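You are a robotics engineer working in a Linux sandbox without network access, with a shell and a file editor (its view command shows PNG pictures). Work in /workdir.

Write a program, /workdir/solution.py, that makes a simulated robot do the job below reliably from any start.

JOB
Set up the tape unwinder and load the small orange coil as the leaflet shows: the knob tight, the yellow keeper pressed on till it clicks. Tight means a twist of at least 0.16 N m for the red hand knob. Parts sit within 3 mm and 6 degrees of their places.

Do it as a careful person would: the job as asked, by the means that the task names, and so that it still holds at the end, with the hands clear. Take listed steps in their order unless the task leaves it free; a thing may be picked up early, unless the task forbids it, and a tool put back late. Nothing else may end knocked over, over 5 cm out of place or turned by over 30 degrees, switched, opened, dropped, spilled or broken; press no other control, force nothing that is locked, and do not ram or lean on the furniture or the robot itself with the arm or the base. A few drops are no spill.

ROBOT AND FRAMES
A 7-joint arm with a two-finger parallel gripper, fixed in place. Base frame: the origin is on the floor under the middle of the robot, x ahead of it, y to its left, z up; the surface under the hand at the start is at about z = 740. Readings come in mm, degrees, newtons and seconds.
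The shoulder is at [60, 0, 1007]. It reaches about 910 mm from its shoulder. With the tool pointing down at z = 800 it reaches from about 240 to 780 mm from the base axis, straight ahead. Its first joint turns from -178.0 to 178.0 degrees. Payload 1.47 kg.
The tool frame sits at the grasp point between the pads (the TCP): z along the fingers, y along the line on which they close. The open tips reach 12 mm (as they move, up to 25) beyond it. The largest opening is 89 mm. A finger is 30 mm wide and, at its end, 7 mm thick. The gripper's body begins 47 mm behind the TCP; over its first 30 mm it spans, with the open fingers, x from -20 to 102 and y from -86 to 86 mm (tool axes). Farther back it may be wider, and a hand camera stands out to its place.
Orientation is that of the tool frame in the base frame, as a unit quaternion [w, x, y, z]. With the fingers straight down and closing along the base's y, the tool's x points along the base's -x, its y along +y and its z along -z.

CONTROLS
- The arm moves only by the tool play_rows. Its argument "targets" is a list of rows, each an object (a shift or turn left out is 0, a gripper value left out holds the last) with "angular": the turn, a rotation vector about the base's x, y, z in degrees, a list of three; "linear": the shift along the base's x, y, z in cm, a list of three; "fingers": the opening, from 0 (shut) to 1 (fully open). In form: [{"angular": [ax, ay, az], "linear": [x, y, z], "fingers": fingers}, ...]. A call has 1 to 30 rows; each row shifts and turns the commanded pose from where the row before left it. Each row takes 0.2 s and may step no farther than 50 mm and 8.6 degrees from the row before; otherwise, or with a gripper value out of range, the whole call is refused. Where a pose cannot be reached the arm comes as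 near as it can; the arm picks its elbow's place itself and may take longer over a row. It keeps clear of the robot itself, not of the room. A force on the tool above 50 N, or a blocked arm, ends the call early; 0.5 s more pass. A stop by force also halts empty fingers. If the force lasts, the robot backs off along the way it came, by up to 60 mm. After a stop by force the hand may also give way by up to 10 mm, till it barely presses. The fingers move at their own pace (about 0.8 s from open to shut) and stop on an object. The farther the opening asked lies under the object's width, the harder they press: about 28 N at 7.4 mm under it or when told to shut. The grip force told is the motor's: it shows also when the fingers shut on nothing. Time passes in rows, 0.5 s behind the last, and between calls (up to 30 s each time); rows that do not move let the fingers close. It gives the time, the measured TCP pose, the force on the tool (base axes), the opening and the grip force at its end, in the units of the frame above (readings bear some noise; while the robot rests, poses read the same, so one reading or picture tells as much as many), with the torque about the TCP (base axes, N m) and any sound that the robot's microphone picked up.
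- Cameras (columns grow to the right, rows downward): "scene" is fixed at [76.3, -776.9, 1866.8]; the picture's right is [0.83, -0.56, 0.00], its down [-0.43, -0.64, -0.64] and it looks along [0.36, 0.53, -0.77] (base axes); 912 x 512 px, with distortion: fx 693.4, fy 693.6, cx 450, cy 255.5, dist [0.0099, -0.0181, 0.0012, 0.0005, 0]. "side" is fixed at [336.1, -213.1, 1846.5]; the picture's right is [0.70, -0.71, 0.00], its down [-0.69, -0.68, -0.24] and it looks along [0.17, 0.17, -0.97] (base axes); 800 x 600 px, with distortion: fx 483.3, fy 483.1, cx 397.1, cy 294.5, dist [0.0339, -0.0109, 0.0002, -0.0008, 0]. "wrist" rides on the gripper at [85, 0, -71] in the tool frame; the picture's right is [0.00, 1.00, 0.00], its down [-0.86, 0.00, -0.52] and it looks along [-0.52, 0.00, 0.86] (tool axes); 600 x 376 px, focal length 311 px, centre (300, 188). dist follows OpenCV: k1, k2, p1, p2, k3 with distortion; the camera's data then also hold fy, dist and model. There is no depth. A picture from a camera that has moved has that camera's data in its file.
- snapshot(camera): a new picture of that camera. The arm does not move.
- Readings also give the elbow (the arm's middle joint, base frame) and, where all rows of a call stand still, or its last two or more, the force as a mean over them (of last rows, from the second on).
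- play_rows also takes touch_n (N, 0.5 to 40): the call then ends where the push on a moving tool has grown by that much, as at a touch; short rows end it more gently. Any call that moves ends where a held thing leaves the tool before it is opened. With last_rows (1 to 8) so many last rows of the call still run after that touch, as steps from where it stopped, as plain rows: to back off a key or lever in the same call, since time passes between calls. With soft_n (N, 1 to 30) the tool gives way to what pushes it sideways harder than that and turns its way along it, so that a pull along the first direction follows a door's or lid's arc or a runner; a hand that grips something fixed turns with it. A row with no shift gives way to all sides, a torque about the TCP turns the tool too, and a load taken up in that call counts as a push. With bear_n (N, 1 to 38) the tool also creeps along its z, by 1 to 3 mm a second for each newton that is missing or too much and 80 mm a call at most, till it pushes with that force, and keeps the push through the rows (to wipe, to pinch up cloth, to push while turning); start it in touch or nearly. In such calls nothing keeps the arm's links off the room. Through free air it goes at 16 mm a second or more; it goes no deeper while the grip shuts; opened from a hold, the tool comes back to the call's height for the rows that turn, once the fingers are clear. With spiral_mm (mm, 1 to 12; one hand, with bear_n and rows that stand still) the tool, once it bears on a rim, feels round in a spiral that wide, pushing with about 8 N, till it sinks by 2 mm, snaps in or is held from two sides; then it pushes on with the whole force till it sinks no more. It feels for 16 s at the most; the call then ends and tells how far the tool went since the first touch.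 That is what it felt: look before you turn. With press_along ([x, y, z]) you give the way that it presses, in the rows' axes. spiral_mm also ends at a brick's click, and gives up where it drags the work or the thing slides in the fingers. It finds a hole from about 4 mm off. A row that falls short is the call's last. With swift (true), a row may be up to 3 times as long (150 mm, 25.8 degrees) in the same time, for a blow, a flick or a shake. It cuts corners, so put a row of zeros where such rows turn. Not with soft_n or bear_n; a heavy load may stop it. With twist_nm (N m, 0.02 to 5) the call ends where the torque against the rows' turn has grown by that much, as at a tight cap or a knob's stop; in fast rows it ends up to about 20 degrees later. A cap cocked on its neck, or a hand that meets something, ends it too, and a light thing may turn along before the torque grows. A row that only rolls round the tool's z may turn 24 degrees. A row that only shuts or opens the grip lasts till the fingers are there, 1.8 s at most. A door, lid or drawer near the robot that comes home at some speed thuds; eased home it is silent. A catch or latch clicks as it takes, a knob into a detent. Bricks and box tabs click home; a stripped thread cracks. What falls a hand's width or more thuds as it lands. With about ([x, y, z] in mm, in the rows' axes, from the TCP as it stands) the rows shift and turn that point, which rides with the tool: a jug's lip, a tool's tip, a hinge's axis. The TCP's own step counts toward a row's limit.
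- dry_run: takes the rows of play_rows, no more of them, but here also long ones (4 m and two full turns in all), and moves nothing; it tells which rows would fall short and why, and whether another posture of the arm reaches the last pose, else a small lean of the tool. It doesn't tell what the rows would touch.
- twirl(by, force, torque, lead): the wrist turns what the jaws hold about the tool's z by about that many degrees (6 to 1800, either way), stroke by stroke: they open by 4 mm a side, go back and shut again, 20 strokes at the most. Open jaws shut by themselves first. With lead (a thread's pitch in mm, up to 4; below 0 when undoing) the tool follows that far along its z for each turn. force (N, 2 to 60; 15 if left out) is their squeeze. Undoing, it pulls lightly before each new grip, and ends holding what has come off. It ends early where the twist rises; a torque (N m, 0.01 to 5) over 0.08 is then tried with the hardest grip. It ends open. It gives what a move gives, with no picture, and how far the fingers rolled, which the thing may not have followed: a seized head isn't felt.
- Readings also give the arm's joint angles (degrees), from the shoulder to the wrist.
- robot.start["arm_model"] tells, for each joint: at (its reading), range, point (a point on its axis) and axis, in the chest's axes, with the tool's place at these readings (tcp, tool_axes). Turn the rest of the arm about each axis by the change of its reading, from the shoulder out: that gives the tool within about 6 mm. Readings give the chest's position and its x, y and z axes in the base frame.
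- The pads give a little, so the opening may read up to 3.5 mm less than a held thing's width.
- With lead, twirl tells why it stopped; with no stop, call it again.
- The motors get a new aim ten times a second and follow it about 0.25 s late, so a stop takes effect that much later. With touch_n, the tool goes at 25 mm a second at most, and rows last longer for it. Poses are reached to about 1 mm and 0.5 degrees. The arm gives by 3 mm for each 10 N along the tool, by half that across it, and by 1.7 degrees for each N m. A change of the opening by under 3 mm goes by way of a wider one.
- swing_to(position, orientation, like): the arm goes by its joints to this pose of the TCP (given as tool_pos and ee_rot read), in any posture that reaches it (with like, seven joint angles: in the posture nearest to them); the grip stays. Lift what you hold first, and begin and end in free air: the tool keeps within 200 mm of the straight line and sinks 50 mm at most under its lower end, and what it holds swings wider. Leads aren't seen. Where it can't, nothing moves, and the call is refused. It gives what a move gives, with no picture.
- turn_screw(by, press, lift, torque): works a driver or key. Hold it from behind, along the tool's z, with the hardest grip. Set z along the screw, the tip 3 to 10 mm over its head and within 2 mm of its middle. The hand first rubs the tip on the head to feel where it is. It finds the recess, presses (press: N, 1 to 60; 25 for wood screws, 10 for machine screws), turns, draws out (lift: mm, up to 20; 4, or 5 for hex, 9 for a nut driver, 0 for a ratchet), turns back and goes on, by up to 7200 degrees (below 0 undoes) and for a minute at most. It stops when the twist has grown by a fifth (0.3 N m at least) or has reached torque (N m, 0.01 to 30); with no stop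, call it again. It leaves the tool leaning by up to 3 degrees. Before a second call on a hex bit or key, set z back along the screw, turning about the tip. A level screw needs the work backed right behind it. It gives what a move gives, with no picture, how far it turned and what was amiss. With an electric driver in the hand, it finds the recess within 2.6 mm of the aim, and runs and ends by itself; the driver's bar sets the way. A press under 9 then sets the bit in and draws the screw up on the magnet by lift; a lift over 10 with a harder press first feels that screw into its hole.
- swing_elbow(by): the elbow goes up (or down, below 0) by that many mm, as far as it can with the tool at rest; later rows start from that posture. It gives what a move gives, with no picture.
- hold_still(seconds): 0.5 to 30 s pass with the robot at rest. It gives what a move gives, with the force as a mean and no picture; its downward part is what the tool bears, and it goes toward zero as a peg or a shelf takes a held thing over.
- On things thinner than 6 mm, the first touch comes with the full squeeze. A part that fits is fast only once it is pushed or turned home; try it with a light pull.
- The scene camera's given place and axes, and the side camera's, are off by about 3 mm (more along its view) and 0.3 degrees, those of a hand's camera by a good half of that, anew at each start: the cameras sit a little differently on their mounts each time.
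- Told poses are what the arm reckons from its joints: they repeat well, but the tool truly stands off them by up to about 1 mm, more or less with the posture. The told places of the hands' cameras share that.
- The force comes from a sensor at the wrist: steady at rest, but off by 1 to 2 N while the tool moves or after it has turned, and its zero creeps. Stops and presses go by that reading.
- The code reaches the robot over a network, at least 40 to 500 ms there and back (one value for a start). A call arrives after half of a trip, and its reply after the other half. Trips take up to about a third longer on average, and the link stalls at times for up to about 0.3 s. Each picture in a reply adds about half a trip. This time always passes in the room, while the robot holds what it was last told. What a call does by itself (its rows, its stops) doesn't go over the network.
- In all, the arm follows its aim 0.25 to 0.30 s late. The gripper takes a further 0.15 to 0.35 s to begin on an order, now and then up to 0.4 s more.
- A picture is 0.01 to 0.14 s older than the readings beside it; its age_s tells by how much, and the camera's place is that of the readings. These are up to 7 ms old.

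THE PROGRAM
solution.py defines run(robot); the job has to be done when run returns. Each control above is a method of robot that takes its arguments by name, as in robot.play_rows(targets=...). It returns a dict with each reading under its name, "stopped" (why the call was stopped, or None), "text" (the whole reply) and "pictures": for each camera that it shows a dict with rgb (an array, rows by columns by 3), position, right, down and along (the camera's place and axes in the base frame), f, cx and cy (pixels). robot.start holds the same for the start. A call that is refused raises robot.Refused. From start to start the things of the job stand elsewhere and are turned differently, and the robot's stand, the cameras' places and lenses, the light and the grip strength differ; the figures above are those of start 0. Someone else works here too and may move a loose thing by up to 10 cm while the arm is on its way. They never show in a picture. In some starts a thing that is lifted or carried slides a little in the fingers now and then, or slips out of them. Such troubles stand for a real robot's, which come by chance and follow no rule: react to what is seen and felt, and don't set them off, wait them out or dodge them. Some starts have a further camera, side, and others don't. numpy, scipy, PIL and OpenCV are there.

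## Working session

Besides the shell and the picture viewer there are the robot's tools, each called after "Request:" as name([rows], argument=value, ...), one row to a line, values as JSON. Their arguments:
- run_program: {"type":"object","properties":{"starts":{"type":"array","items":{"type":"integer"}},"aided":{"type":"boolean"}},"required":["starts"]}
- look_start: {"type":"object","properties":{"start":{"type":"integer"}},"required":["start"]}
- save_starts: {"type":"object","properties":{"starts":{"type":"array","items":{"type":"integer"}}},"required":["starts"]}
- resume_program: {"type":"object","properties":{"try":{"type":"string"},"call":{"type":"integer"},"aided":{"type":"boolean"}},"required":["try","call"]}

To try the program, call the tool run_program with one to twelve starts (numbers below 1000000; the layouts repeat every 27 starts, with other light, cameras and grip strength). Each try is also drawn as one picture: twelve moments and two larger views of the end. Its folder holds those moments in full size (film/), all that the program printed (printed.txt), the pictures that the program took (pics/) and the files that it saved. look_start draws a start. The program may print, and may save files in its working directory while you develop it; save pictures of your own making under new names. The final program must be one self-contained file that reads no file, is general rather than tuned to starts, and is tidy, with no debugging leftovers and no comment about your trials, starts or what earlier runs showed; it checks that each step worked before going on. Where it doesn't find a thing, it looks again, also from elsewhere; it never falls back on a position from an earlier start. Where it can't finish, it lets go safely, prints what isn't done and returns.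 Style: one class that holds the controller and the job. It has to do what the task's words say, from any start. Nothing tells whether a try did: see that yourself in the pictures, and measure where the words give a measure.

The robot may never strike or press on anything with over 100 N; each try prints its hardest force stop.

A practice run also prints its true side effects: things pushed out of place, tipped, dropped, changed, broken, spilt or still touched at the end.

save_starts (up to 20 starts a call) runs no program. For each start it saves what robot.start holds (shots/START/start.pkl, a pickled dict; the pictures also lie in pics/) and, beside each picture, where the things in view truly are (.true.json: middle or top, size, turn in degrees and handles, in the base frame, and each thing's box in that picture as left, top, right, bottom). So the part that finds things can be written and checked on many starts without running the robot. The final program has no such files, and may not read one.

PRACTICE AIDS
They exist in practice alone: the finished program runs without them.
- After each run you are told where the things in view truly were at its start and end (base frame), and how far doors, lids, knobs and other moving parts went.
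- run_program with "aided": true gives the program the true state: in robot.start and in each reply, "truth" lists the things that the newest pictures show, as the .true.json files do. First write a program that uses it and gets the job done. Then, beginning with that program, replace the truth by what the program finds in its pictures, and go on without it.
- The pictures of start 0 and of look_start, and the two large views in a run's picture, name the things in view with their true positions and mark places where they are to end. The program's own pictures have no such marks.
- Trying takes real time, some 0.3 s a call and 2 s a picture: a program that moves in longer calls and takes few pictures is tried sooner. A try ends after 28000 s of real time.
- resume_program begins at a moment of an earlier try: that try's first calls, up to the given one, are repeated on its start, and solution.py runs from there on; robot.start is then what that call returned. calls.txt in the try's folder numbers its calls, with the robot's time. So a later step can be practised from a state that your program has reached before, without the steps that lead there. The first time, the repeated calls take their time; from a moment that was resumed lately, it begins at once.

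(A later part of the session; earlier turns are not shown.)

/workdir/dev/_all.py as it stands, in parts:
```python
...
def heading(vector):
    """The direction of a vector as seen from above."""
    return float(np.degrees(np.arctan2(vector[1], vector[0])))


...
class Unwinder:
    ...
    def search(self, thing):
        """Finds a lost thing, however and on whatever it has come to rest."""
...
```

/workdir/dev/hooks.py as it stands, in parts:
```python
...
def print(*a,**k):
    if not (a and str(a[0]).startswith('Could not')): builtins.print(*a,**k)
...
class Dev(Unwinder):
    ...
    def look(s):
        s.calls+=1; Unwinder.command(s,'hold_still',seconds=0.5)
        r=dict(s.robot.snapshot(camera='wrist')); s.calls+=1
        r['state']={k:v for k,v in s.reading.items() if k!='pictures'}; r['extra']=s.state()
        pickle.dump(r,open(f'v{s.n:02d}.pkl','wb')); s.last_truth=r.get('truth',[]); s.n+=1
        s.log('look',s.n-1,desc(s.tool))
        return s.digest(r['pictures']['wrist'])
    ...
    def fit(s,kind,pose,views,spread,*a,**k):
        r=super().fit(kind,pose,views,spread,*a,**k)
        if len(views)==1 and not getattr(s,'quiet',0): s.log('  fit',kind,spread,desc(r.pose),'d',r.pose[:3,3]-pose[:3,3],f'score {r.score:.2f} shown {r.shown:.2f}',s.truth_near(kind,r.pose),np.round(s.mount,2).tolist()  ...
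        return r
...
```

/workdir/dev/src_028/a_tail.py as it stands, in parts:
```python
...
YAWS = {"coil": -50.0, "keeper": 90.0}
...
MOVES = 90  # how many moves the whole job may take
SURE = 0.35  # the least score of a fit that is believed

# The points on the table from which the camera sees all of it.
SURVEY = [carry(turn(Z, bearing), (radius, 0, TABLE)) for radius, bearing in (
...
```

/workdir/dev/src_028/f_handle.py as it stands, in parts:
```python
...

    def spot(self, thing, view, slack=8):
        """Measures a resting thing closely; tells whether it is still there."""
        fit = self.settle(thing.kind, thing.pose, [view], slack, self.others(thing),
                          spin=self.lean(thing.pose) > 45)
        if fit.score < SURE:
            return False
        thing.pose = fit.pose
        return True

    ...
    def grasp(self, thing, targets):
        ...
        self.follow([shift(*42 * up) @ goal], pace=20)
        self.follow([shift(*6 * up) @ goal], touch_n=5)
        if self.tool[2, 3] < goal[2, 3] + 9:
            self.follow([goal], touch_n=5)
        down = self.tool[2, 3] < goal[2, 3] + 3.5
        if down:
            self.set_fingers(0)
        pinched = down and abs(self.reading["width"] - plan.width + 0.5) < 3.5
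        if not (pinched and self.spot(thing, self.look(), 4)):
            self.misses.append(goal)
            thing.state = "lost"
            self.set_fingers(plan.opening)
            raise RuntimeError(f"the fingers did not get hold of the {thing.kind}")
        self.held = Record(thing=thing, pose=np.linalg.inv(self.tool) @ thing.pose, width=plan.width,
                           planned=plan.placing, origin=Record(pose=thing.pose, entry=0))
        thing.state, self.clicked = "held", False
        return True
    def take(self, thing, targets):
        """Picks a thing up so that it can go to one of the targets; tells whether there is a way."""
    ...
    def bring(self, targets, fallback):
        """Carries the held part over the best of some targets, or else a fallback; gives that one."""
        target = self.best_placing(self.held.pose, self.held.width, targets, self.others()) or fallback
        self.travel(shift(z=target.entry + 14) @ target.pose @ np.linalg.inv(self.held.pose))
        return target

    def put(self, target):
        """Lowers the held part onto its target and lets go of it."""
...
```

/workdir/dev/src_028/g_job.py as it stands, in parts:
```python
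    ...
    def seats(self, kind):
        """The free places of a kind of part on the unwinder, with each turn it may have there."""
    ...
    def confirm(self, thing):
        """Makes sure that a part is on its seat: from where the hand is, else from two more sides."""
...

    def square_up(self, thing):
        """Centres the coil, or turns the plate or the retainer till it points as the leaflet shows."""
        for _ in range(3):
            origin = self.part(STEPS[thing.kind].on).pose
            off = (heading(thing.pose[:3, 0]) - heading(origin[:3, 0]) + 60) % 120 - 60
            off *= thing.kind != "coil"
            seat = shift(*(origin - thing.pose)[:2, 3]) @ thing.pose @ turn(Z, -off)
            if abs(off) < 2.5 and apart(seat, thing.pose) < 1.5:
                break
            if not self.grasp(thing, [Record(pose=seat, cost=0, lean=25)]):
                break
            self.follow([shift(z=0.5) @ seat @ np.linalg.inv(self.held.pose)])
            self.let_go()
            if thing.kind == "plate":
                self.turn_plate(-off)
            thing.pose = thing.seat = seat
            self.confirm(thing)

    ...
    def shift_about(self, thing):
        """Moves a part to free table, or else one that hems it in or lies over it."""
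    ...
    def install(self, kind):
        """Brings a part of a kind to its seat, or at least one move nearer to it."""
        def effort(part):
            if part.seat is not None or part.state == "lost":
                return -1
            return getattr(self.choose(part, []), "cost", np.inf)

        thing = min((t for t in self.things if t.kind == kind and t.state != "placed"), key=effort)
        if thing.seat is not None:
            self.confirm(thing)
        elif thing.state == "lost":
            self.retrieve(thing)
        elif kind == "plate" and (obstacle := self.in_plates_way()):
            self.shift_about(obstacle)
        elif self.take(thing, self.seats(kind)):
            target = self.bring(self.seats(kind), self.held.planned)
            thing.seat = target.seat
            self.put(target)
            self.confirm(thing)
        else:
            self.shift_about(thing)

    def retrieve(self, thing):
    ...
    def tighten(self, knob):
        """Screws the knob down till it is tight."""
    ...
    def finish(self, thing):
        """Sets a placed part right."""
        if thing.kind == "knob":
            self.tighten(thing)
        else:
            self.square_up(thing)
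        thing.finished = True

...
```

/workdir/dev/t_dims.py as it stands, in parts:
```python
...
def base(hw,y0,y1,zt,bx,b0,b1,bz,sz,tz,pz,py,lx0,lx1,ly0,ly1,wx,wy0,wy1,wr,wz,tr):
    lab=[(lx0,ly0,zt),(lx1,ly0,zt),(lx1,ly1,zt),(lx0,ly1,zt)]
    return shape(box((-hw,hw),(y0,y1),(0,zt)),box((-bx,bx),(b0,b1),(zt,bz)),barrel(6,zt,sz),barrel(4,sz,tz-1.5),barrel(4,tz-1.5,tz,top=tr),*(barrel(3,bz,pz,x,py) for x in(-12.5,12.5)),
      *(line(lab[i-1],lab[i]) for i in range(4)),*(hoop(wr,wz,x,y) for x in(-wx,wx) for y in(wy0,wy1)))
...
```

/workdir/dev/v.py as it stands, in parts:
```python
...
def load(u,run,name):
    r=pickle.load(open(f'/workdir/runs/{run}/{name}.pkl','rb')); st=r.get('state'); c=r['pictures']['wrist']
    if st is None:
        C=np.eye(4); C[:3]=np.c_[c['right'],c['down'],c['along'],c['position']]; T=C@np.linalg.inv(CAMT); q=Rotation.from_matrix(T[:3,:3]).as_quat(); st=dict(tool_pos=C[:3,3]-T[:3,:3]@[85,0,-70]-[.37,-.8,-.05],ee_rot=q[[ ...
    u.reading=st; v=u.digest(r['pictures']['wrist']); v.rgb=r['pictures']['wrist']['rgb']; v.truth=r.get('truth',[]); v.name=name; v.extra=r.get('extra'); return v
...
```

```bash
cd /workdir && grep -n "coil" runs/028_start69/log.txt | cut -c1-220 | head -60
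```

```text
29:[36 62s] detect coil (688.2,-543.9,740.0) y180 t0.0 0.78/0.99
253:[204 332s] TAKE coil (687.8,-544.0,740.0) y114 t0.0 seat
256:[207 339s]   fit coil (8, 8, 0, 0, 0, np.float64(0.0)) (687.5,-543.6,740.0) y114 t0.0 d [-0.3  0.4  0. ] score 0.79 shown 0.86 est-true [ 0.5 -0.6  0. ] tilt 0 
262:[213 346s]   fit coil (4, 4, 0, 0, 0, np.float64(0.0)) (685.7,-541.7,740.0) y114 t0.0 d [-1.7  1.9 -0. ] score 0.66 shown 0.40 est-true [-0.3 -0.7  0. ] tilt 0 
265:[214 348s] PUT coil
269:[217 355s]   fit coil (0.1, 0.1, 0.1, 0, 0, 0) (560.7,-161.3,816.4) y-155 t0.0 d [ 0.  0. -0.] score 0.71 shown 0.40 est-true [ 0.6 -1.2 -0.6] tilt 0 
270:[217 355s]   fit coil (0.7, 0.3, 9, 5, 10, 0.5) (560.4,-161.0,816.7) y-155 t0.6 d [-0.3  0.3  0.3] score 0.80 shown 0.39 est-true [ 0.4 -1.2 -0.3] tilt 0 
271:[217 355s]   fit coil (3, 0.3, 5, 5, 5, 2) (560.4,-161.0,816.7) y-155 t0.6 d [0. 0. 0.] score 0.80 shown 0.39 est-true [ 0.4 -1.2 -0.3] tilt 0 
272:[217 355s]   fit coil (8, 0.5, 9, 5, 20, 4) (560.4,-161.0,816.7) y-155 t0.6 d [-0.3  0.3  0.3] score 0.80 shown 0.38 est-true [ 0.4 -1.2 -0.3] tilt 0 
280:[225 364s]   fit coil (5, 5, 5, 0, 0, 0) (561.2,-160.3,776.4) y-155 t0.0 d [ 0.7 -0.   0.4] score 0.84 shown 0.83 est-true [ 0.2 -1.3  0.4] tilt 0 
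281:[225 364s]   fit coil (4, 4, 0, 0, 0, np.float64(0.0)) (561.1,-160.2,776.0) y-155 t0.0 d [0.6 0.1 0. ] score 0.81 shown 0.83 est-true [ 0.1 -1.2 -0. ] tilt 0 
282:[225 364s] SQUARE coil (561.1,-160.2,776.0) y-155 t0.0
```

```bash
cd /workdir && cat > dev/t_post.py <<'EOF'
import glob,re,collections
rows=[]
for f in sorted(glob.glob('/workdir/runs/0[12]*_start*/log.txt')):
    if int(f.split('/')[-2][:3])<15: continue
    L=open(f).read().split('\n')
    i=0
    while i<len(L):
        m=re.match(r'\[(\d+) .*fit (\w+) \(4, 4, 0, 0, 0,.*? t([\d.]+) d \[(.*?)\] score ([\d.]+) shown ([\d.]+)(?: est-true \[(.*?)\] tilt (\d+))?',L[i])
        if m:
            grp=[m]; j=i+1
            while j<len(L):
                m2=re.match(r'\[(\d+) .*fit (\w+) \(4, 4, 0, 0, 0,.*? t([\d.]+) d \[(.*?)\] score ([\d.]+) shown ([\d.]+)(?: est-true \[(.*?)\] tilt (\d+))?',L[j])
                if not m2: break
                grp.append(m2); j+=1
            b=max(grp,key=lambda m:float(m[5]))
            rows.append((b[2],float(b[3]),float(b[5]),b[7],b[8],f.split('/')[-2],b[1]))
            i=j
        else: i+=1
for r in sorted(rows,key=lambda r:r[2])[:70]: print(r)
print(len(rows))
EOF
python3 dev/t_post.py
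```

```text
('pin', 90.0, 0.0, '1.1 2.8 0. ', '90', '019_start19', '603')
('keeper', 0.0, 0.17, ' -2.    3.5 -14.1', '0', '016_start3', '370')
('keeper', 0.0, 0.18, ' -0.8   2.9 -14.1', '0', '016_start3', '381')
('keeper', 0.0, 0.22, ' -0.7   2.7 -14.1', '0', '016_start3', '359')
('keeper', 0.0, 0.23, '  2.1   2.3 -14.1', '0', '016_start3', '348')
('keeper', 0.0, 0.24, ' -0.    1.8 -14.2', '0', '016_start3', '337')
('keeper', 0.0, 0.25, '  5.7  12.1 -14.1', '0', '016_start3', '392')
('keeper', 0.0, 0.25, ' -4.9   2.7 -14.1', '0', '016_start3', '403')
('knob', 90.0, 0.32, '-0.8  1.1 -0.6', '90', '028_start70', '558')
('knob', 90.0, 0.32, '-0.2  1.8 -0.6', '90', '028_start70', '708')
('knob', 90.0, 0.33, '-0.8  1.6 -0.6', '90', '028_start70', '618')
('knob', 90.0, 0.33, '-0.2  0.2 -0.6', '90', '028_start70', '678')
('knob', 90.0, 0.34, '-1.1  0.8 -0.6', '90', '028_start70', '528')
('knob', 90.0, 0.34, ' 0.4  1.  -0.6', '90', '028_start70', '738')
('knob', 90.0, 0.35, '-1.1  2.9 -0.6', '90', '028_start70', '588')
('knob', 90.0, 0.35, '-0.7  0.9 -0.6', '90', '028_start70', '648')
('knob', 82.7, 0.36, '-1.  -0.4 -0.2', '90', '023_start53', '364')
('keeper', 77.1, 0.38, ' 0.4  1.9 -0.2', '90', '018_start18', '695')
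('knob', 90.0, 0.38, '-1.  -0.5 -0.6', '90', '023_start53', '509')
('knob', 90.0, 0.39, '-1.2 -1.1 -0.6', '90', '023_start52', '413')
('knob', 90.0, 0.41, '-1.6  0.4 -1.6', '90', '023_start48', '360')
('pin', 0.0, 0.41, '-0.2 -1.2 -0.3', '180', '028_start68', '377')
('keeper', 8.8, 0.43, '-0.9  0.8 -0.1', '0', '028_start71', '552')
('pin', 90.0, 0.47, ' 0.4  0.4 -0. ', '90', '028_start70', '256')
('pin', 0.0, 0.48, ' 0.7 -1.4 -0.3', '180', '028_start68', '424')
('pin', 90.0, 0.49, ' 0.4 -0.  -0. ', '90', '022_start48', '198')
('pin', 0.0, 0.5, ' 1.1  0.1 -0.3', '0', '022_start51', '132')
('knob', 90.0, 0.5, ' 0.6 -0.6 -0.6', '90', '028_start70', '506')
('retainer', 0.0, 0.51, '20.1 21.7 -0. ', '0', '020_start41', '196')
('coil', 0.0, 0.51, ' 0.7 -0.8 -0. ', '0', '024_start59', '356')
('pin', 90.0, 0.52, ' 0.8  0.3 -0. ', '90', '021_start49', '165')
('pin', 0.0, 0.53, '-0.   0.7 -0.2', '1', '018_start17', '241')
('pin', 90.0, 0.53, '-0.3  1.  -0. ', '90', '028_start70', '222')
('pin', 90.0, 0.54, ' 0.1  0.4 -0. ', '90', '019_start24', '186')
('pin', 90.0, 0.54, '-0.3  0.3 -0. ', '90', '022_start48', '265')
('retainer', 0.0, 0.54, '26.2 12.6  0. ', '0', '024_start57', '616')
('retainer', 0.0, 0.55, '18.7 22.1  0. ', '0', '016_start14', '195')
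('pin', 0.0, 0.55, ' 1.   2.2 -0.3', '1', '017_start15', '112')
('pin', 0.0, 0.55, ' 1.   1.  -0.3', '0', '017_start15', '154')
('pin', 0.0, 0.55, '-0.3  0.5 -0.2', '1', '017_start17', '132')
('pin', 90.0, 0.55, '-0.8 -0.1  0. ', '90', '019_start20', '123')
('coil', 0.0, 0.55, '-0.1 -1.  -0. ', '0', '020_start40', '153')
('retainer', 0.0, 0.55, '-0.9  1.3 -0. ', '0', '020_start44', '175')
('retainer', 0.0, 0.55, ' 0.   0.3 -0. ', '0', '020_start45', '174')
('pin', 0.0, 0.55, ' 0.6 -0.1 -0.3', '0', '022_start51', '350')
('coil', 0.0, 0.56, ' 0.8  1.1 -0. ', '0', '016_start1', '151')
('retainer', 0.0, 0.56, '-0.3  1.1 -0. ', '0', '018_start18', '290')
('coil', 0.0, 0.56, ' 0.2  1.1 -0. ', '0', '020_start45', '153')
('pin', 0.0, 0.56, ' 1.1 -0.2 -0.3', '0', '022_start51', '229')
('pin', 90.0, 0.56, ' 0.7 -0.8 -0. ', '90', '028_start68', '280')
('retainer', 0.0, 0.57, '25.1 15.2  0. ', '0', '016_start3', '212')
('coil', 0.0, 0.57, ' 0.1  0.2 -0. ', '0', '022_start51', '392')
('coil', 0.0, 0.57, '-0.1  0.5 -0. ', '0', '023_start53', '151')
('retainer', 0.0, 0.57, ' 0.2 -0.4 -0. ', '0', '023_start53', '227')
('retainer', 0.0, 0.57, ' 1.6  0.5 -0. ', '0', '024_start59', '411')
('coil', 0.0, 0.58, ' 0.2  0.5 -0. ', '0', '017_start17', '288')
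('roller', 0.0, 0.58, ' 1.3  3.7 -0. ', '0', '017_start19', '303')
('pin', 0.0, 0.58, ' 0.5 -0.3 -0.3', '0', '020_start40', '89')
('retainer', 0.0, 0.58, ' 27.4 -10.3  -0. ', '0', '020_start43', '265')
('coil', 0.0, 0.58, ' 0.6 -0.2 -0. ', '0', '021_start26', '206')
('roller', 0.0, 0.58, '-0.1 -0.1  0. ', '0', '021_start49', '544')
('coil', 0.0, 0.58, '-0.5 -0.2 -0. ', '0', '022_start53', '151')
('pin', 0.0, 0.58, ' 0.6  0.5 -0.3', '1', '024_start55', '141')
('retainer', 0.0, 0.58, ' 2.4 28.5 -0. ', '0', '024_start58', '354')
('knob', 0.0, 0.59, '-0.3  1.   0. ', '1', '019_start18', '338')
('retainer', 0.0, 0.59, '23.2 19.5 -0. ', '0', '019_start25', '575')
('retainer', 0.0, 0.59, '-11.4  25.9   0. ', '0', '020_start40', '174')
('pin', 90.0, 0.59, '-0.4 -0.6 -0. ', '90', '021_start25', '283')
('pin', 0.0, 0.59, ' 0.5  0.  -0.3', '0', '021_start49', '231')
('pin', 0.0, 0.59, ' 0.8 -0.1 -0.2', '1', '025_start66', '117')
1182
```

```bash
cd /workdir && for s in 100 101 102 103 104 105 106 107 108 110 111 112 113 114 115; do echo "$s: $(cat runs/02[67]_start$s/printed.txt 2>/dev/null | tr '\n' '|' | cut -c1-400)"; done
```

```text
100: Could not place the retainer: the retainer slipped out of the fingers.|The job is done.|
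101: The job is done.|
102: Could not place the coil: the coil slipped out of the fingers.|Could not place the coil: the fingers did not get hold of the coil.|The job is done.|
103: The job is done.|
104: Could not place the plate: the fingers did not get hold of the roller.|The job is done.|
105: Could not place the coil: the coil slipped out of the fingers.|Could not place the roller: the roller slipped out of the fingers.|The job is done.|
106: Could not place the coil: the fingers did not get hold of the coil.|The job is done.|
107: The job is done.|
108: Could not place the bearing: the bearing slipped out of the fingers.|The job is done.|
110: The job is done.|
111: The job is done.|
112: The job is done.|
113: The job is done.|
114: Could not place the plate: the roller slipped out of the fingers.|Could not place the roller: the roller slipped out of the fingers.|Could not place the keeper: the keeper slipped out of the fingers.|Could not place the keeper: the keeper slipped out of the fingers.|The job is done.|
115: The job is done.|
```

```bash
cd /workdir && python3 - <<'EOF'
import re
def sub(f,a,b):
    s=open(f).read(); assert s.count(a)==1,(f,a,s.count(a)); open(f,'w').write(s.replace(a,b))
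sub('dev/src/a_tail.py','''SURE = 0.35  # the least score of a fit that is believed
''','''SURE = 0.35  # the least score of a fit that is believed
FELT = 0.28  # the same for a part that is also felt between the fingers
''')
sub('dev/src/f_handle.py','''def spot(self, thing, view, slack=8):''','''def spot(self, thing, view, slack=8, least=SURE):''')
sub('dev/src/f_handle.py','''        if fit.score < SURE:
            return False
        thing.pose = fit.pose''','''        if fit.score < least:
            return False
        thing.pose = fit.pose''')
sub('dev/src/f_handle.py','''self.spot(thing, self.look(), 4))''','''self.spot(thing, self.look(), 4, FELT))''')
sub('dev/src/g_job.py','''        elif self.take(thing, self.seats(kind)):
            target = self.bring(self.seats(kind), self.held.planned)
            thing.seat = target.seat
            self.put(target)
            self.confirm(thing)
        else:
            self.shift_about(thing)
''','''        elif not self.fit_in(thing, self.seats(kind)):
            self.shift_about(thing)

    def fit_in(self, thing, seats):
        """Moves a part onto one of some seats; tells whether there is a way to."""
        if not self.take(thing, seats):
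            return False
        target = self.bring(seats, self.held.planned)
        thing.seat = target.seat
        self.put(target)
        self.confirm(thing)
        return True
''')
sub('dev/src/g_job.py','''    def square_up(self, thing):''','''    def turn_coil(self, coil):
        """Lays the coil anew if it could not be brought in the way round that the leaflet shows."""
        yaw = heading(coil.pose[:3, 0]) - heading(self.base.pose[:3, 0])
        if abs((yaw - YAWS["coil"] + 90) % 180 - 90) > 8:
            coil.state = "loose"
            if not self.fit_in(coil, [seat for seat in self.seats("coil") if not seat.cost]):
                self.confirm(coil)

    def square_up(self, thing):''')
sub('dev/src/g_job.py','''        if thing.kind == "knob":
            self.tighten(thing)
        else:''','''        if thing.kind == "coil":
            self.turn_coil(thing)
        if thing.kind == "knob":
            self.tighten(thing)
        else:''')
EOF
cat dev/hooks.py | head -120; cat dev/build.sh; cat dev/x_slip3.py
```

```text
# ---- development hooks
import pickle, sys, time, traceback, builtins
def print(*a,**k):
    if not (a and str(a[0]).startswith('Could not')): builtins.print(*a,**k)
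np.set_printoptions(precision=1, suppress=True, linewidth=200)
NAMES={'thrust bearing':'bearing','coil plate':'plate','centring pin':'pin','small orange tape coil':'coil','three-armed coil retainer':'retainer','red hand knob':'knob','white guide roller':'roller','yellow roller keeper':'keeper'}
def desc(p): return f"({p[0,3]:.1f},{p[1,3]:.1f},{p[2,3]:.1f}) y{heading(p[:3,0]):.0f} t{Unwinder.lean(p):.1f}"
class Dev(Unwinder):
    n=0; calls=0; logf=None; last_truth=[]
    def log(s,*a):
        if s.logf is None: s.logf=open('log.txt','w')
        print(f"[{s.calls} {s.reading['clock']:.0f}s]",*a,file=s.logf,flush=True)
    def state(s):
        return dict(things=[dict(vars(t)) for t in s.things],mount=s.mount,tint=s.table_tint,held=None if not s.held else (s.held.thing.kind,s.held.pose,s.held.width),start={k:v for k,v in s.robot.start.items()} if s.n==0 else None)
    def look(s):
        s.calls+=1; Unwinder.command(s,'hold_still',seconds=0.5)
        r=dict(s.robot.snapshot(camera='wrist')); s.calls+=1
        r['state']={k:v for k,v in s.reading.items() if k!='pictures'}; r['extra']=s.state()
        pickle.dump(r,open(f'v{s.n:02d}.pkl','wb')); s.last_truth=r.get('truth',[]); s.n+=1
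        s.log('look',s.n-1,desc(s.tool))
        return s.digest(r['pictures']['wrist'])
    def truth_near(s,kind,pose):
        c=carry(pose,SHAPES[kind].middle); o=[t for t in s.last_truth if NAMES.get(t['name'])==kind]
        if not o: return ''
        t=min(o,key=lambda t:np.linalg.norm(t['centre']-c)); return f"est-true {c-t['centre']} tilt {t['tilt']}"
    def command(s,control,**k):
        s.calls+=1
        try: return super().command(control,**k)
        finally:
            r=s.reading; ex=[x for x in r['text'].split('\n') if x.split(':')[0] not in ('clock','tool_pos','ee_rot','wrist_force','torque','width','grip_force','joint angles','elbow','chest position','chest axes',"joints allow a turn about the tool's z of",'mean force')]
            s.log('   ',control if control!='play_rows' else len(k['targets']),{a:b for a,b in k.items() if a in('touch_n','bear_n','spiral_mm','by')} or '',desc(s.tool),'w',r['width'],'F',np.array(r['wrist_force']),'J',np.array(r['joint angles']).round(0).astype(int),' '.join(ex)[:260])
    def fit(s,kind,pose,views,spread,*a,**k):
        r=super().fit(kind,pose,views,spread,*a,**k)
        if len(views)==1 and not getattr(s,'quiet',0): s.log('  fit',kind,spread,desc(r.pose),'d',r.pose[:3,3]-pose[:3,3],f'score {r.score:.2f} shown {r.shown:.2f}',s.truth_near(kind,r.pose),np.round(s.mount,2).tolist() if k.get('calibrate') else '')
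        return r
    def detect(s,kind,views,others):
        s.quiet=1; r=super().detect(kind,views,others); s.quiet=0
        s.log('detect',kind,'; '.join(f'{desc(f.pose)} {f.score:.2f}/{f.rank:.2f}' for f in r)); return r
    def take(s,thing,targets):
        s.log('TAKE',thing.kind,desc(thing.pose),'seat' if targets[0].entry else 'aside'); r=super().take(thing,targets); s.log('took',r); return r
    def bring(s,targets,fb):
        s.log('PUT',s.held.thing.kind); r=super().bring(targets,fb); s.log('put at',desc(r.pose),'FALLBACK' if r is fb else round(r.cost)); return r
    def calibrate(s,views):
        s.quiet=2; super().calibrate(views); s.quiet=0; s.log('calibrated',desc(s.base.pose),np.round(s.mount,2).tolist(),round(super().fit('base',s.base.pose,views,(.1,.1,0,0,0,0)).score,2))
    def read_plate(s,view):
        q=getattr(s,'quiet',0); s.quiet=1; super().read_plate(view); s.quiet=q; s.log('  plate',desc(s.part('plate').pose))
    def square_up(s,t):
        s.log("SQUARE",t.kind,desc(t.pose)); super().square_up(t)
    def locate(s,kind,views,others,hints=()):
        s.quiet=1; r=super().locate(kind,views,others,hints); s.quiet=0
        s.log('LOCATE',kind,'; '.join(f'{desc(f.pose)} {f.rank:.2f}' for f in r[:3]),s.truth_near(kind,r[0].pose) if r else ''); return r
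    def recover(s):
        s.log('TROUBLE',sys.exc_info()[1]); super().recover()
def run(robot):
    d=Dev(robot)
    try: d.run()
    except Exception: print(traceback.format_exc()[-900:])
    d.log('END'); print('clock',d.reading['clock'],'pictures',d.n)
cd /workdir; if [ "$1" = final ]; then cat dev/src/*.py > solution.py; else cat dev/src/*.py dev/hooks.py $1 > solution.py; fi; python3 -c "import solution" && wc -l solution.py

class Slip(Dev):
    """drops within the first 30..220 mm of the carry, as the real slips do"""
    armed=False
    def bring(s,targets,fb):
        k=s.held.thing.kind; s.count=getattr(s,'count',Counter())
        s.armed=s.rng.random()<(0.45 if s.count[k]<1 else 0.15); s.count[k]+=s.armed
        return super().bring(targets,fb)
    def follow(s,poses,pace=45.0,opening=None,**g):
        if not(s.armed and s.held and len(poses)>4): return super().follow(poses,pace,opening,**g)
        s.armed=False; rows=[];last=s.tool; far=s.rng.uniform(20,190); gone=0; mark=None
        for i,pose in enumerate(poses):
            move,spin=s.difference(last,pose); c=int(max(np.linalg.norm(move)/45,np.linalg.norm(spin)/8))+1
            for _ in range(c):
                rows.append({"linear":(move/c/10).tolist(),"angular":(spin/c).tolist()}); gone+=np.linalg.norm(move)/c
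                if mark is None and gone>far: mark=len(rows)-1
            last=pose
        mark=max(0,(mark if mark is not None else len(rows)-1)-2); rows=rows[:mark+6]
        s.log('DROP',s.held.thing.kind,'after',round(far))
        rows[mark]['fingers']=min(1,(s.held.width+14)/89); rows+=[{}]*3
        cut=max(0,len(rows)-30)
        if cut: s.command('play_rows',targets=rows[:cut])
        s.command('play_rows',targets=rows[cut:]); s.set_fingers(0)
def run(robot):
    d=Slip(robot); d.rng=np.random.default_rng(int(robot.start['pictures']['wrist']['rgb'].sum()))
    try: d.run()
    except Exception: print(traceback.format_exc()[-900:])
    d.log('END'); print('clock',d.reading['clock'],'pictures',d.n)
```

```bash
cd /workdir && cat dev/src/d_move.py dev/src/e_plan.py
```

```text
    # ---------------------------------------------------------------- the arm

    def forward(self, joints):
        """The tool's pose at some joint angles, and a point and the axis of each joint."""
        start = self.robot.start
        model, chest = start["arm_model"], np.array(start["chest axes"])
        pose, places, axes = np.eye(4), [], []
        for angle, point, axis in zip(joints - model["at"], model["point"], model["axis"]):
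            point, axis = start["chest position"] + point @ chest, axis @ chest
            places.append(pose[:3, :3] @ point + pose[:3, 3])
            axes.append(pose[:3, :3] @ axis)
            step = turn(axis / np.linalg.norm(axis), angle)
            step[:3, 3] = point - step[:3, :3] @ point
            pose = pose @ step
        return pose @ self.first_pose, np.array(places), np.array(axes)

    @staticmethod
    def difference(start, goal):
        """The shift and the rotation vector from one pose to another."""
        spin = cv2.Rodrigues(goal[:3, :3] @ start[:3, :3].T)[0].ravel()
        return goal[:3, 3] - start[:3, 3], np.degrees(spin)

    def posture(self, goal, seed=None):
        """Joint angles that come nearest to a pose, with the elbow up unless a seed is given."""
        if seed is None:
            bearing = heading(goal[:3, 3] - 200 * goal[:3, 2])
            roll = (bearing - heading(goal[:3, 1]) - 90 + 180) % 360 - 180
            seed = [bearing, 10, 0, 95, 0, 70, roll]
        joints = np.array(seed, float)
        low, high = np.minimum(JOINT_LIMITS[0], joints), np.maximum(JOINT_LIMITS[1], joints)
        for _ in range(30):
            pose, places, axes = self.forward(joints)
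            move, spin = self.difference(pose, goal)
            error = np.r_[move, 4 * spin]
            if np.linalg.norm(error) < 0.5:
                break
            rates = np.c_[np.radians(np.cross(axes, pose[:3, 3] - places)), 4 * axes].T
            rates[:, 2] = 0
            step = rates.T @ np.linalg.solve(rates @ rates.T + 0.02 * np.eye(6), error)
            joints = np.clip(joints + step * min(1, 25 / np.abs(step).max()), low, high)
        return Record(joints=joints, places=places, reached=np.linalg.norm(error) < 1.0)

    def hand_points(self, tool, opening):
        """Points all over the fingers and the hand."""
        return np.vstack([carry(tool, HAND_POINTS)]
                         + [carry(finger, FINGER_POINTS) for finger in self.fingers(tool, opening)])

    def in_the_way(self, points, others, margin):
        """A thing that the points would come too near when lowered into place, or None."""
        for other in others:
            model = SHAPES[other.kind]
            corners = carry(other.pose, model.corners)
            near = points[(points < corners.max(0) + margin).all(1)
                          & (points[:, :2] > corners[:, :2].min(0) - margin).all(1)]
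            if len(near) and self.hidden(model, other.pose, near, near + 500 * Z, -margin).any():
                return other
        return None

    def command(self, control, **arguments):
        """Calls a control of the robot, and notes what was heard and whether a load was lost."""
        try:
            self.reading = getattr(self.robot, control)(**arguments)
        except self.robot.Refused as refusal:
            raise RuntimeError(f"the robot refused to move: {refusal}") from refusal
        self.clicked |= bool(re.search("heard.*(snap|click)", self.reading["text"]))
        if self.held and self.reading["width"] < self.held.width - 5:
            lost = self.held.thing
            lost.pose, lost.state, self.held = self.tool @ self.held.pose, "lost", None
            raise RuntimeError(f"the {lost.kind} slipped out of the fingers")
        return self.reading["stopped"]

    def follow(self, poses, pace=45.0, opening=None, **guards):
        """Moves in straight lines through some poses; tells what stopped it, if anything did."""
        rows, last = [], self.tool
        for pose in poses:
            move, spin = self.difference(last, pose)
            count = int(max(np.linalg.norm(move) / pace, np.linalg.norm(spin) / 8.0)) + 1
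            row = {"linear": (move / count / 10).tolist(), "angular": (spin / count).tolist()}
            rows += [row] * count
            last = pose
        if opening is not None:
            rows[0] = dict(rows[0], fingers=min(opening / 89.0, 1.0))
        for first in range(0, len(rows), 30):
            stopped = self.command("play_rows", targets=rows[first:first + 30], **guards)
            if stopped:
                return stopped
        return None

    def set_fingers(self, opening):
        """Opens the fingers to a width, or shuts them on what is between them."""
        self.command("play_rows", targets=[{"fingers": min(opening / 89.0, 1.0)}])

    def bear_down(self, force, rows, **extras):
        """Pushes straight down with a force, for the time of some rows."""
        self.command("play_rows", targets=[{}] * rows, bear_n=force, press_along=[0, 0, -1], **extras)

    def route(self, goal, opening):
        """The lowest clear way to a pose: straight up, across by the joints and straight down."""
        start, joints = self.tool, np.array(self.reading["joint angles"])
        others = [t for t in self.things if t.state not in ("held", "lost")]
        load = self.hand_points(np.eye(4), max(opening, self.reading["width"]))
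        if self.held:
            load = np.r_[load, carry(self.held.pose, cloud(SHAPES[self.held.thing.kind], 10))]
        for level, arch in ROUTES:
            ends = [shift(z=max(0, TABLE + level - carry(pose, load)[:, 2].min())) @ pose
                    for pose in (start, goal)]
            first, last = self.posture(ends[0], joints).joints, self.posture(ends[1]).joints
            fold = arch * (FOLDED - (first + last) / 2) * (0, 1, 0, 1, 1, 1, 0)
            span = (np.abs(last - first) + 2 * np.abs(fold)).max()
            count = int(max(np.linalg.norm(self.difference(*ends)[0]) / 28, span / 5.2)) + 2
            shares = 0.5 - 0.5 * np.cos(np.pi * np.arange(count + 1) / count)
            way = [self.forward(first + share * (last - first) + np.sin(np.pi * share) * fold)[0]
                   for share in shares]
            sweep = (carry(pose, load) for pose in way)
            if all(points[:, 2].min() > TABLE + 45 and not self.in_the_way(points, others, 16)
                   for points in sweep):
                return way + [goal]
        raise RuntimeError("there is no clear way for the hand")

    def travel(self, goal, opening=None):
        """Takes the hand to a pose in free air, over whatever is on the table."""
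        for _ in range(3):
            way = self.route(goal, opening or 0.0)
            if opening is not None and way[0][2, 3] > self.tool[2, 3] + 3:
                self.follow(way[:1])
            stopped = self.follow(way, opening=opening)
            if stopped and "left the tool" not in stopped:
                raise RuntimeError(f"the arm was stopped on its way: {stopped}")
            if abs(self.reading["joint angles"][2]) > 25:
                self.command("swing_elbow", by=150)
            move, spin = self.difference(self.tool, goal)
            if np.linalg.norm(move) < 6 and np.linalg.norm(spin) < 3:
                return
        raise RuntimeError("the arm does not get to where it has to be")

    def look(self):
        """Takes a picture with the hand camera, once the arm has come to rest."""
        self.command("hold_still", seconds=0.5)
        return self.digest(self.robot.snapshot(camera="wrist")["pictures"]["wrist"])

    def viewpoint(self, point, distance, tilt, roll=0.0):
        """The tool's pose at which the camera faces a point from a distance."""
        pose = turn(Z, heading(point) + roll) @ turn(Y, -tilt) @ DOWN
        return shift(*point - carry(pose @ self.bracket, distance * Z)) @ pose

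    # ---------------------------------------------------------------- planning

    def others(self, *but):
        """The things whose place is known, apart from the given ones."""
        return [thing for thing in self.things if thing.state not in ("held", "lost")
                and not any(thing is one for one in but)]

    @staticmethod
    def lean(pose):
        """How far a pose's z axis is off the vertical."""
        return float(np.degrees(np.arccos(min(abs(pose[2, 2]), 1.0))))

    def grips(self, thing):
        """The ways to pinch a thing as it lies, the best first; those that have missed count less."""
        bed = self.bed(thing.kind, thing.pose)
        slope = bed @ shift(*-bed[:3, 3])
        level = np.linalg.inv(slope) @ thing.pose
        upright = abs(level[2, 2]) > 0.7
        foot = carry(level, SHAPES[thing.kind].corners)[:, 2].min()
        options = []
        for way in (GRIPS if upright else LYING_GRIPS).get(thing.kind, []):
            contact = np.linspace(*carry(level, way.ends), 21)
            across, along = level[:3, :3] @ way.across, contact[-1] - contact[0]
            length = np.linalg.norm(along)
            offsets = [0] if upright else np.arange(-12, length + 13, 2.5)
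            spots = contact[0] + np.outer(offsets, along / length)
            tip = self.tip(way.width)
            for side, tilt, spot in itertools.product((90, -90), TILTS, spots):
                tool = turn(Z, heading(across) + side) @ turn(Y, -tilt) @ DOWN
                end = spot + 10 * tool[:3, 2]
                end[2] = foot + way.floor + 15 * abs(tool[2, 0])
                tool[:3, 3] = end - tip * tool[:3, 2]
                on_pad = carry(np.linalg.inv(tool), contact)
                share = np.mean((np.abs(on_pad[:, 0]) < 14.5) & (on_pad[:, 2] < tip - 0.5))
                cost = way.cost + abs(tilt) + 50 * (1 - share) + self.strain(slope @ tool)
                if share >= 0.3 and cost < np.inf:
                    options.append(Record(tool=slope @ tool, width=way.width, cost=cost))
        for option, miss in itertools.product(options, self.misses):
            move, spin = self.difference(option.tool, miss)
            option.cost += 50 * (np.linalg.norm(move) < 8 and np.linalg.norm(spin) < 13)
        return sorted(options, key=lambda option: option.cost)

    def strain(self, tool):
        """The cost of a pose to the arm, stretched out or rolled far: infinite if out of reach."""
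        wrist = tool[:3, 3] - 247 * tool[:3, 2] - self.shoulder
        along = wrist @ tool[:3, 2]
        reach = np.hypot(along, np.linalg.norm(wrist - along * tool[:3, 2]) - 76)
        roll = abs((heading(wrist) - heading(tool[:3, 1]) + 90) % 360 - 180)
        if reach > 647 or roll > 145 or tool[2, 2] > -0.2:
            return np.inf
        return 0.1 * roll + 0.3 * max(0, roll - 100) + 2 * max(0, reach - 622)

    def tightness(self, tool, opening, others):
        """The cost of the little room that the hand has at a pose: infinite if it won't fit."""
        points = self.hand_points(tool, opening)
        body = points[:len(HAND_POINTS)]
        if body[:, 2].min() < TABLE + 9 or points[:, 2].min() < TABLE + 0.3:
            return np.inf
        cost = 0
        for margin, price in MARGINS:
            if not self.in_the_way(points, others, margin):
                break
            cost = price
        if cost == np.inf or (cost and self.in_the_way(body, others, 3.0)):
            return np.inf
        arm = self.posture(tool)
        links = np.linspace(arm.places[3], arm.places[5], 8)
        if (not arm.reached or links[:, 2].min() < TABLE + 70 or self.in_the_way(links, others, 62)
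                or not self.posture(shift(z=HOVER) @ tool, arm.joints).reached):
            return np.inf
        return cost

    def best_placing(self, hold, width, targets, others, limit=np.inf):
        """The cheapest of some targets for a part that sits in the hand at hold."""
        back, best, patience = np.linalg.inv(hold), None, 0
        ways = [(target.cost + self.strain(target.pose @ back), target) for target in targets
                if self.lean(target.pose @ back) < target.lean]
        for cost, target in sorted(ways, key=lambda way: way[0]):
            if cost + patience >= limit:
                break
            cost += self.tightness(target.pose @ back, width + RELEASE, others)
            patience += 2 * (best is not None)
            if cost < limit:
                best, limit = Record(**{**vars(target), "cost": cost}), cost
        return best

    def choose(self, thing, targets, others=None):
        """The best grip on a thing with which it can be brought to one of some targets."""
        others = self.others(thing) if others is None else others
        best, limit, patience = None, np.inf, 0
        for option in self.grips(thing):
            if option.cost + patience >= limit:
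                break
            hold = np.linalg.inv(option.tool) @ thing.pose
            for play, price in ((14, 0), (7, 20)):
                tight = price + self.tightness(option.tool, option.width + play, others)
                if tight <= 40:
                    break
            cost = option.cost + tight
            if cost < limit:
                placing = self.best_placing(hold, option.width, targets, others, limit - cost)
                patience += 3 * (best is not None)
                if placing or not targets:
                    limit = cost + (placing.cost if placing else 0)
                    best = Record(hold=hold, width=option.width, opening=option.width + play,
                                  placing=placing, cost=limit)
        return best

    def free_spots(self, thing, rest=UPRIGHT):
        """Poses for a thing on free table, where the hand can get at it from straight above.

        Unless it is to stand upright, it points in a direction in which the wrist can tip it up.
        Tipping it needs the hand to lean outward, for which there is room only far from the robot.
        """
        free = self.table.copy()
        for other in self.others(thing):
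            spots = self.cells(carry(other.pose, SHAPES[other.kind].corners))
            cv2.fillConvexPoly(free, cv2.convexHull(spots), 0)
        cv2.circle(free, self.cells(self.base.pose[:3, 3]).tolist(), int(125 / CELL), 0, -1)
        grid = np.array(list(itertools.product(range(300, 720, 30), range(-600, 601, 30))))
        column, row = self.cells(grid).T
        size = np.linalg.norm(SHAPES[thing.kind].corners[:, :2], axis=1).max()
        room = cv2.distanceTransform(free, cv2.DIST_L2, 5)[row, column] * CELL - size
        reach = np.linalg.norm(grid - self.shoulder[:2], axis=1)
        away = np.linalg.norm(grid - thing.pose[:2, 3], axis=1)
        tipped, tipping = rest is not UPRIGHT, abs(rest[2, 2] - thing.pose[2, 2]) > 0.7
        ring, weight = (620, 0.3) if tipping else (400, 0.2) if tipped else (560, 0.05)
        cost = 0.05 * away + 0.5 * np.maximum(0, 80 - room) + weight * np.abs(reach - ring)
        cost[(room < 35) | (reach < 330) | (reach > 655)] = np.inf
        if tipped and not tipping:
            cost[away < 50] = np.inf
        yaws, spins = range(0, 360, 20), [0]
        if tipped:
            yaws, spins = range(-60, 61, 30), range(0, 360, KINDS[thing.kind].period or 360)
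        resting, targets = self.resting(thing.kind, rest), []
        for _ in range(5):
            spot, price = grid[np.argmin(cost)], cost.min()
            if price == np.inf:
                break
            for yaw, spin in itertools.product(yaws, spins):
                pose = shift(*spot) @ turn(Z, heading(spot) + yaw) @ resting @ turn(Z, spin)
                askew = 0.3 * abs(yaw) * tipped
                targets.append(Record(pose=pose, cost=price + askew, lean=72, entry=0))
            cost[np.linalg.norm(grid - spot, axis=1) < 100] = np.inf
        return targets
```

```bash
cd /workdir && sh dev/build.sh dev/x_slip3.py && cp -r dev/src dev/src_029
```

```text
1685 solution.py
```

Request:
run_program(starts=[69,70], aided=true)

```text
start 69: the program ran to its end; ended at 968 s after 529 calls; force stops 0; side effects: none; picture: runs/029_start69/film.png
truly, at the start (base frame, mm): thrust bearing middle [322.0, -259.0, 748.0], turned 59.0 degrees; coil plate middle [607.0, 54.0, 758.0], turned -92.0 degrees; centring pin middle [704.0, -184.0, 757.0], turned -134.0 degrees; centring pin middle [435.0, -178.0, 757.0], turned 135.0 degrees; centring pin middle [716.0, -277.0, 757.0], turned 134.0 degrees; small orange tape coil middle [687.0, -543.0, 751.0], turned 73.0 degrees; three-armed coil retainer middle [670.0, 274.0, 749.0], turned -105.0 degrees; white guide roller middle [715.0, -386.0, 755.0], turned 30.0 degrees; white guide roller middle [479.0, -230.0, 755.0], turned -168.0 degrees; red hand knob middle [353.0, -133.0, 749.0], turned 0.0 degrees; yellow roller keeper middle [432.0, -316.0, 747.0], turned 116.0 degrees
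truly, at the end (base frame, mm): thrust bearing middle [560.0, -160.0, 760.0], turned 89.0 degrees; coil plate middle [560.0, -160.0, 786.0], turned -90.0 degrees; centring pin middle [536.0, -120.0, 785.0], turned -134.0 degrees; centring pin middle [607.0, -160.0, 785.0], turned 121.0 degrees; centring pin middle [537.0, -201.0, 785.0], turned 137.0 degrees; small orange tape coil middle [561.0, -161.0, 787.0], turned 88.0 degrees; three-armed coil retainer middle [577.0, -160.0, 813.0], turned -90.0 degrees; white guide roller middle [547.0, -310.0, 787.0], turned 61.0 degrees; white guide roller middle [573.0, -310.0, 787.0], turned 178.0 degrees; red hand knob middle [560.0, -160.0, 832.0], turned 40.0 degrees; yellow roller keeper middle [560.0, -310.0, 810.0], turned 90.0 degrees; leaflet middle [902.0, -79.0, 873.0], turned -89.0 degrees
The job is done.
clock 967.8 pictures 116

start 70: the program ran to its end; ended at 1099 s after 603 calls; force stops 0; side effects: none; picture: runs/029_start70/film.png
truly, at the start (base frame, mm): thrust bearing middle [678.0, -326.0, 748.0], turned -84.0 degrees; coil plate middle [664.0, 23.0, 758.0], turned -18.0 degrees; centring pin middle [356.0, -292.0, 757.0], turned -31.0 degrees; centring pin middle [645.0, -296.0, 747.0], turned 92.0 degrees; centring pin middle [600.0, -375.0, 747.0], turned -1.0 degrees; small orange tape coil middle [719.0, -544.0, 751.0], turned 116.0 degrees; three-armed coil retainer middle [801.0, 275.0, 749.0], turned 40.0 degrees; white guide roller middle [468.0, -391.0, 755.0], turned 132.0 degrees; white guide roller middle [709.0, -187.0, 755.0], turned 96.0 degrees; red hand knob middle [719.0, -265.0, 749.0], turned 6.0 degrees; yellow roller keeper middle [353.0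, -151.0, 747.0], turned -39.0 degrees
truly, at the end (base frame, mm): thrust bearing middle [560.0, -160.0, 760.0], turned -67.0 degrees; coil plate middle [560.0, -160.0, 786.0], turned -90.0 degrees; centring pin middle [607.0, -160.0, 785.0], turned -2.0 degrees; centring pin middle [537.0, -119.0, 785.0], turned 71.0 degrees; centring pin middle [536.0, -200.0, 785.0], turned -131.0 degrees; small orange tape coil middle [561.0, -159.0, 787.0], turned 81.0 degrees; three-armed coil retainer middle [552.0, -145.0, 813.0], turned 29.0 degrees; white guide roller middle [573.0, -310.0, 787.0], turned 161.0 degrees; white guide roller middle [548.0, -310.0, 787.0], turned 126.0 degrees; red hand knob middle [560.0, -160.0, 832.0], turned 38.0 degrees; yellow roller keeper middle [560.0, -310.0, 810.0], turned -90.0 degrees; leaflet middle [929.0, -200.0, 873.0], turned -90.0 degrees
The job is done.
clock 1099.3 pictures 125
```

```bash
cd /workdir && cat > dev/t_cy.py <<'EOF'
import glob,pickle,re,numpy as np
out=[]
for d in sorted(glob.glob('/workdir/runs/02[0-9]_start*')):
    vs=sorted(glob.glob(d+'/v*.pkl'),key=lambda f:int(re.search(r'v(\d+)\.pkl',f)[1]))
    for f in vs[::-1][:14]:
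        r=pickle.load(open(f,'rb'))
        t=[t for t in r.get('truth',[]) if 'tape coil' in t['name']]
        if t:
            est=[x for x in r['extra']['things'] if x['kind']=='coil'][0]
            e=np.degrees(np.arctan2(est['pose'][1,0],est['pose'][0,0])) if est['pose'] is not None else None
            print(d[-11:],np.round(t[0]['centre']),{k:v for k,v in t[0].items() if k in('yaw','turn')},'est',None if e is None else round(e)); break
EOF
python3 dev/t_cy.py; grep -n "coil" runs/029_start70/log.txt | cut -c1-200 | head -40
```

```text
020_start40 [559.  40. 787.] {'yaw': 88.0} est 130
020_start41 [560. -60. 787.] {'yaw': -91.0} est -50
020_start42 [ 560. -160.  787.] {'yaw': -91.0} est -50
020_start43 [ 560. -159.  787.] {'yaw': 91.0} est 131
020_start44 [560.  40. 787.] {'yaw': -92.0} est -50
020_start45 [560. -61. 787.] {'yaw': 29.0} est 70
020_start46 [560.  40. 787.] {'yaw': -91.0} est -50
020_start47 [559. -59. 787.] {'yaw': -90.0} est -50
021_start19 [561.  40. 787.] {'yaw': 86.0} est 130
021_start25 [561.  40. 787.] {'yaw': -89.0} est -50
021_start26 [561.  40. 787.] {'yaw': 86.0} est 130
021_start48 [ 696. -580.  751.] {'yaw': 101.0} est 142
021_start49 [610. -60. 787.] {'yaw': -87.0} est -50
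021_start51 [ 635. -384.  751.] {'yaw': -89.0} est None
021_start54 [560.  41. 787.] {'yaw': -88.0} est -50
022_start19 [561.  40. 787.] {'yaw': -90.0} est -50
022_start48 [ 561. -160.  787.] {'yaw': 86.0} est 130
022_start50 [ 560. -160.  787.] {'yaw': -90.0} est -50
022_start51 [561. -59. 787.] {'yaw': -91.0} est -50
022_start52 [561.  40. 787.] {'yaw': -98.0} est -50
022_start53 [559.  40. 787.] {'yaw': 89.0} est 130
023_start48 [ 560. -160.  787.] {'yaw': 85.0} est 130
023_start50 [ 534. -689.  751.] {'yaw': 176.0} est -144
023_start52 [560.  40. 787.] {'yaw': -91.0} est -50
023_start53 [560.  40. 787.] {'yaw': 88.0} est 130
024_start55 [560.  40. 787.] {'yaw': -92.0} est -50
024_start56 [ 676. -572.  751.] {'yaw': 116.0} est 157
024_start57 [ 560. -109.  787.] {'yaw': 89.0} est 130
024_start58 [560.  40. 787.] {'yaw': -91.0} est -50
024_start59 [560. -60. 787.] {'yaw': 88.0} est 130
024_start60 [559. -60. 787.] {'yaw': 88.0} est 130
025_start55 [560.  40. 787.] {'yaw': -92.0} est -50
025_start61 [ 559. -210.  787.] {'yaw': -91.0} est -50
025_start62 [ 561. -160.  787.] {'yaw': -90.0} est -50
025_start63 [560. 140. 787.] {'yaw': -90.0} est -50
025_start64 [ 558. -160.  787.] {'yaw': -88.0} est -50
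025_start65 [ 560. -161.  787.] {'yaw': -91.0} est -50
025_start66 [561.  40. 787.] {'yaw': 89.0} est 130
025_start67 [560.  41. 787.] {'yaw': 91.0} est 130
28_start109 [560.  40. 787.] {'yaw': -92.0} est -50
028_start68 [ 749. -487.  751.] {'yaw': -80.0} est -39
028_start69 [ 561. -159.  787.] {'yaw': 165.0} est -155
028_start70 [ 560. -160.  787.] {'yaw': 81.0} est 130
028_start71 [560.  40. 787.] {'yaw': -91.0} est -50
029_start69 [ 561. -161.  787.] {'yaw': 88.0} est 130
029_start70 [ 561. -159.  787.] {'yaw': 81.0} est 130
29:[36 63s] detect coil (718.2,-543.7,740.0) y180 t0.0 0.82/1.03
463:[361 594s] TAKE coil (718.0,-543.7,740.0) y157 t0.0 seat
465:[361 594s] TAKE coil (718.0,-543.7,740.0) y157 t0.0 aside
468:[364 602s]   fit coil (8, 8, 0, 0, 0, np.float64(0.0)) (718.7,-543.9,740.0) y157 t0.0 d [ 0.7 -0.2 -0. ] score 0.77 shown 0.79 est-true [-0.3  0.1 -0. ] tilt 0 
474:[370 608s]   fit coil (4, 4, 0, 0, 0, np.float64(0.0)) (717.6,-543.7,740.0) y157 t0.0 d [-1.2  0.2 -0. ] score 0.68 shown 0.47 est-true [-0.4  0.3 -0. ] tilt 0 
477:[371 610s] PUT coil
482:[375 620s]   fit coil (0.1, 0.1, 0.1, 0, 0, 0) (599.9,149.9,756.8) y-126 t0.9 d [-0.  0. -0.] score 0.33 shown 0.47 est-true [-0.  -0.2  5.8] tilt 3 
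483:[375 620s]   fit coil (0.7, 0.3, 9, 5, 10, 0.5) (600.5,149.3,751.3) y-126 t2.6 d [ 0.5 -0.6 -5.4] score 0.83 shown 0.48 est-true [ 0.5 -0.2  0.3] tilt 3 
484:[375 620s]   fit coil (3, 0.3, 5, 5, 5, 2) (600.5,149.3,751.4) y-126 t2.7 d [0.  0.1 0. ] score 0.85 shown 0.48 est-true [ 0.6 -0.2  0.3] tilt 3 
485:[375 620s]   fit coil (8, 0.5, 9, 5, 20, 4) (600.5,149.3,751.3) y-127 t2.6 d [ 0.6 -0.6 -5.4] score 0.85 shown 0.48 est-true [ 0.6 -0.2  0.3] tilt 3 
493:[383 629s]   fit coil (8, 8, 0, 0, 0, np.float64(0.0)) (599.0,150.7,740.0) y-126 t0.0 d [-0.7  1.1  0. ] score 0.82 shown 0.79 est-true [-0.   0.7  0. ] tilt 0 
494:[383 629s] TAKE coil (599.0,150.7,740.0) y-126 t0.0 seat
498:[387 635s]   fit coil (8, 8, 0, 0, 0, np.float64(0.0)) (599.3,150.6,740.0) y-126 t0.0 d [ 0.3 -0.  -0. ] score 0.78 shown 0.86 est-true [ 0.3  0.6 -0. ] tilt 0 
504:[393 642s]   fit coil (4, 4, 0, 0, 0, np.float64(0.0)) (599.1,150.0,740.0) y-126 t0.0 d [-0.2 -0.7 -0. ] score 0.70 shown 0.43 est-true [ 0.1 -0.  -0. ] tilt 0 
507:[394 643s] PUT coil
508:[394 643s] DROP coil after 139
511:[396 648s] TROUBLE the coil slipped out of the fingers
520:[407 663s] LOCATE coil (605.1,106.8,740.0) y-180 t0.0 0.98; (603.5,27.5,740.0) y18 t0.0 0.17 est-true [ 0.1 -0.2  0. ] tilt 0
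527:[416 677s] LOCATE coil (605.2,106.8,740.0) y-180 t0.0 0.96; (577.0,-138.2,792.2) y-0 t0.3 0.18 est-true [ 0.2 -0.2 -0. ] tilt 0
528:[416 677s] TAKE coil (605.2,107.2,740.0) y-128 t0.0 seat
532:[420 687s]   fit coil (8, 8, 0, 0, 0, np.float64(0.0)) (605.3,107.2,740.0) y-128 t0.0 d [ 0.1  0.1 -0. ] score 0.78 shown 0.86 est-true [ 0.3  0.2 -0. ] tilt 0 
538:[426 694s]   fit coil (4, 4, 0, 0, 0, np.float64(0.0)) (605.9,108.1,740.0) y-128 t0.0 d [ 0.6  0.8 -0. ] score 0.63 shown 0.40 est-true [-0.1  0.1 -0. ] tilt 0 
541:[427 695s] PUT coil
545:[430 702s]   fit coil (0.1, 0.1, 0.1, 0, 0, 0) (560.9,-159.9,817.6) y130 t0.6 d [ 0.  -0.  -0.1] score 0.61 shown 0.41 est-true [-0.1  0.2  0.6] tilt 0 
546:[430 702s]   fit coil (0.7, 0.3, 9, 5, 10, 0.5) (560.5,-159.6,816.7) y130 t0.6 d [-0.4  0.3 -0.9] score 0.76 shown 0.41 est-true [-0.4  0.4 -0.3] tilt 0 
547:[430 702s]   fit coil (3, 0.3, 5, 5, 5, 2) (560.5,-159.6,816.7) y130 t0.7 d [-0. -0.  0.] score 0.75 shown 0.42 est-true [-0.4  0.4 -0.3] tilt 0 
548:[430 702s]   fit coil (8, 0.5, 9, 5, 20, 4) (560.5,-159.6,816.7) y130 t0.7 d [-0.4  0.3 -1. ] score 0.75 shown 0.42 est-true [-0.4  0.4 -0.3] tilt 0 
556:[438 712s]   fit coil (5, 5, 5, 0, 0, 0) (560.9,-159.1,775.7) y130 t0.0 d [ 1.   0.4 -0.3] score 0.82 shown 0.80 est-true [-0.1 -0.1 -0.3] tilt 0 
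557:[438 712s]   fit coil (4, 4, 0, 0, 0, np.float64(0.0)) (561.1,-159.1,776.0) y130 t0.0 d [ 1.1  0.4 -0. ] score 0.80 shown 0.80 est-true [ 0.1 -0.1 -0. ] tilt 0 
558:[438 712s] SQUARE coil (561.1,-159.1,776.0) y130 t0.0
```

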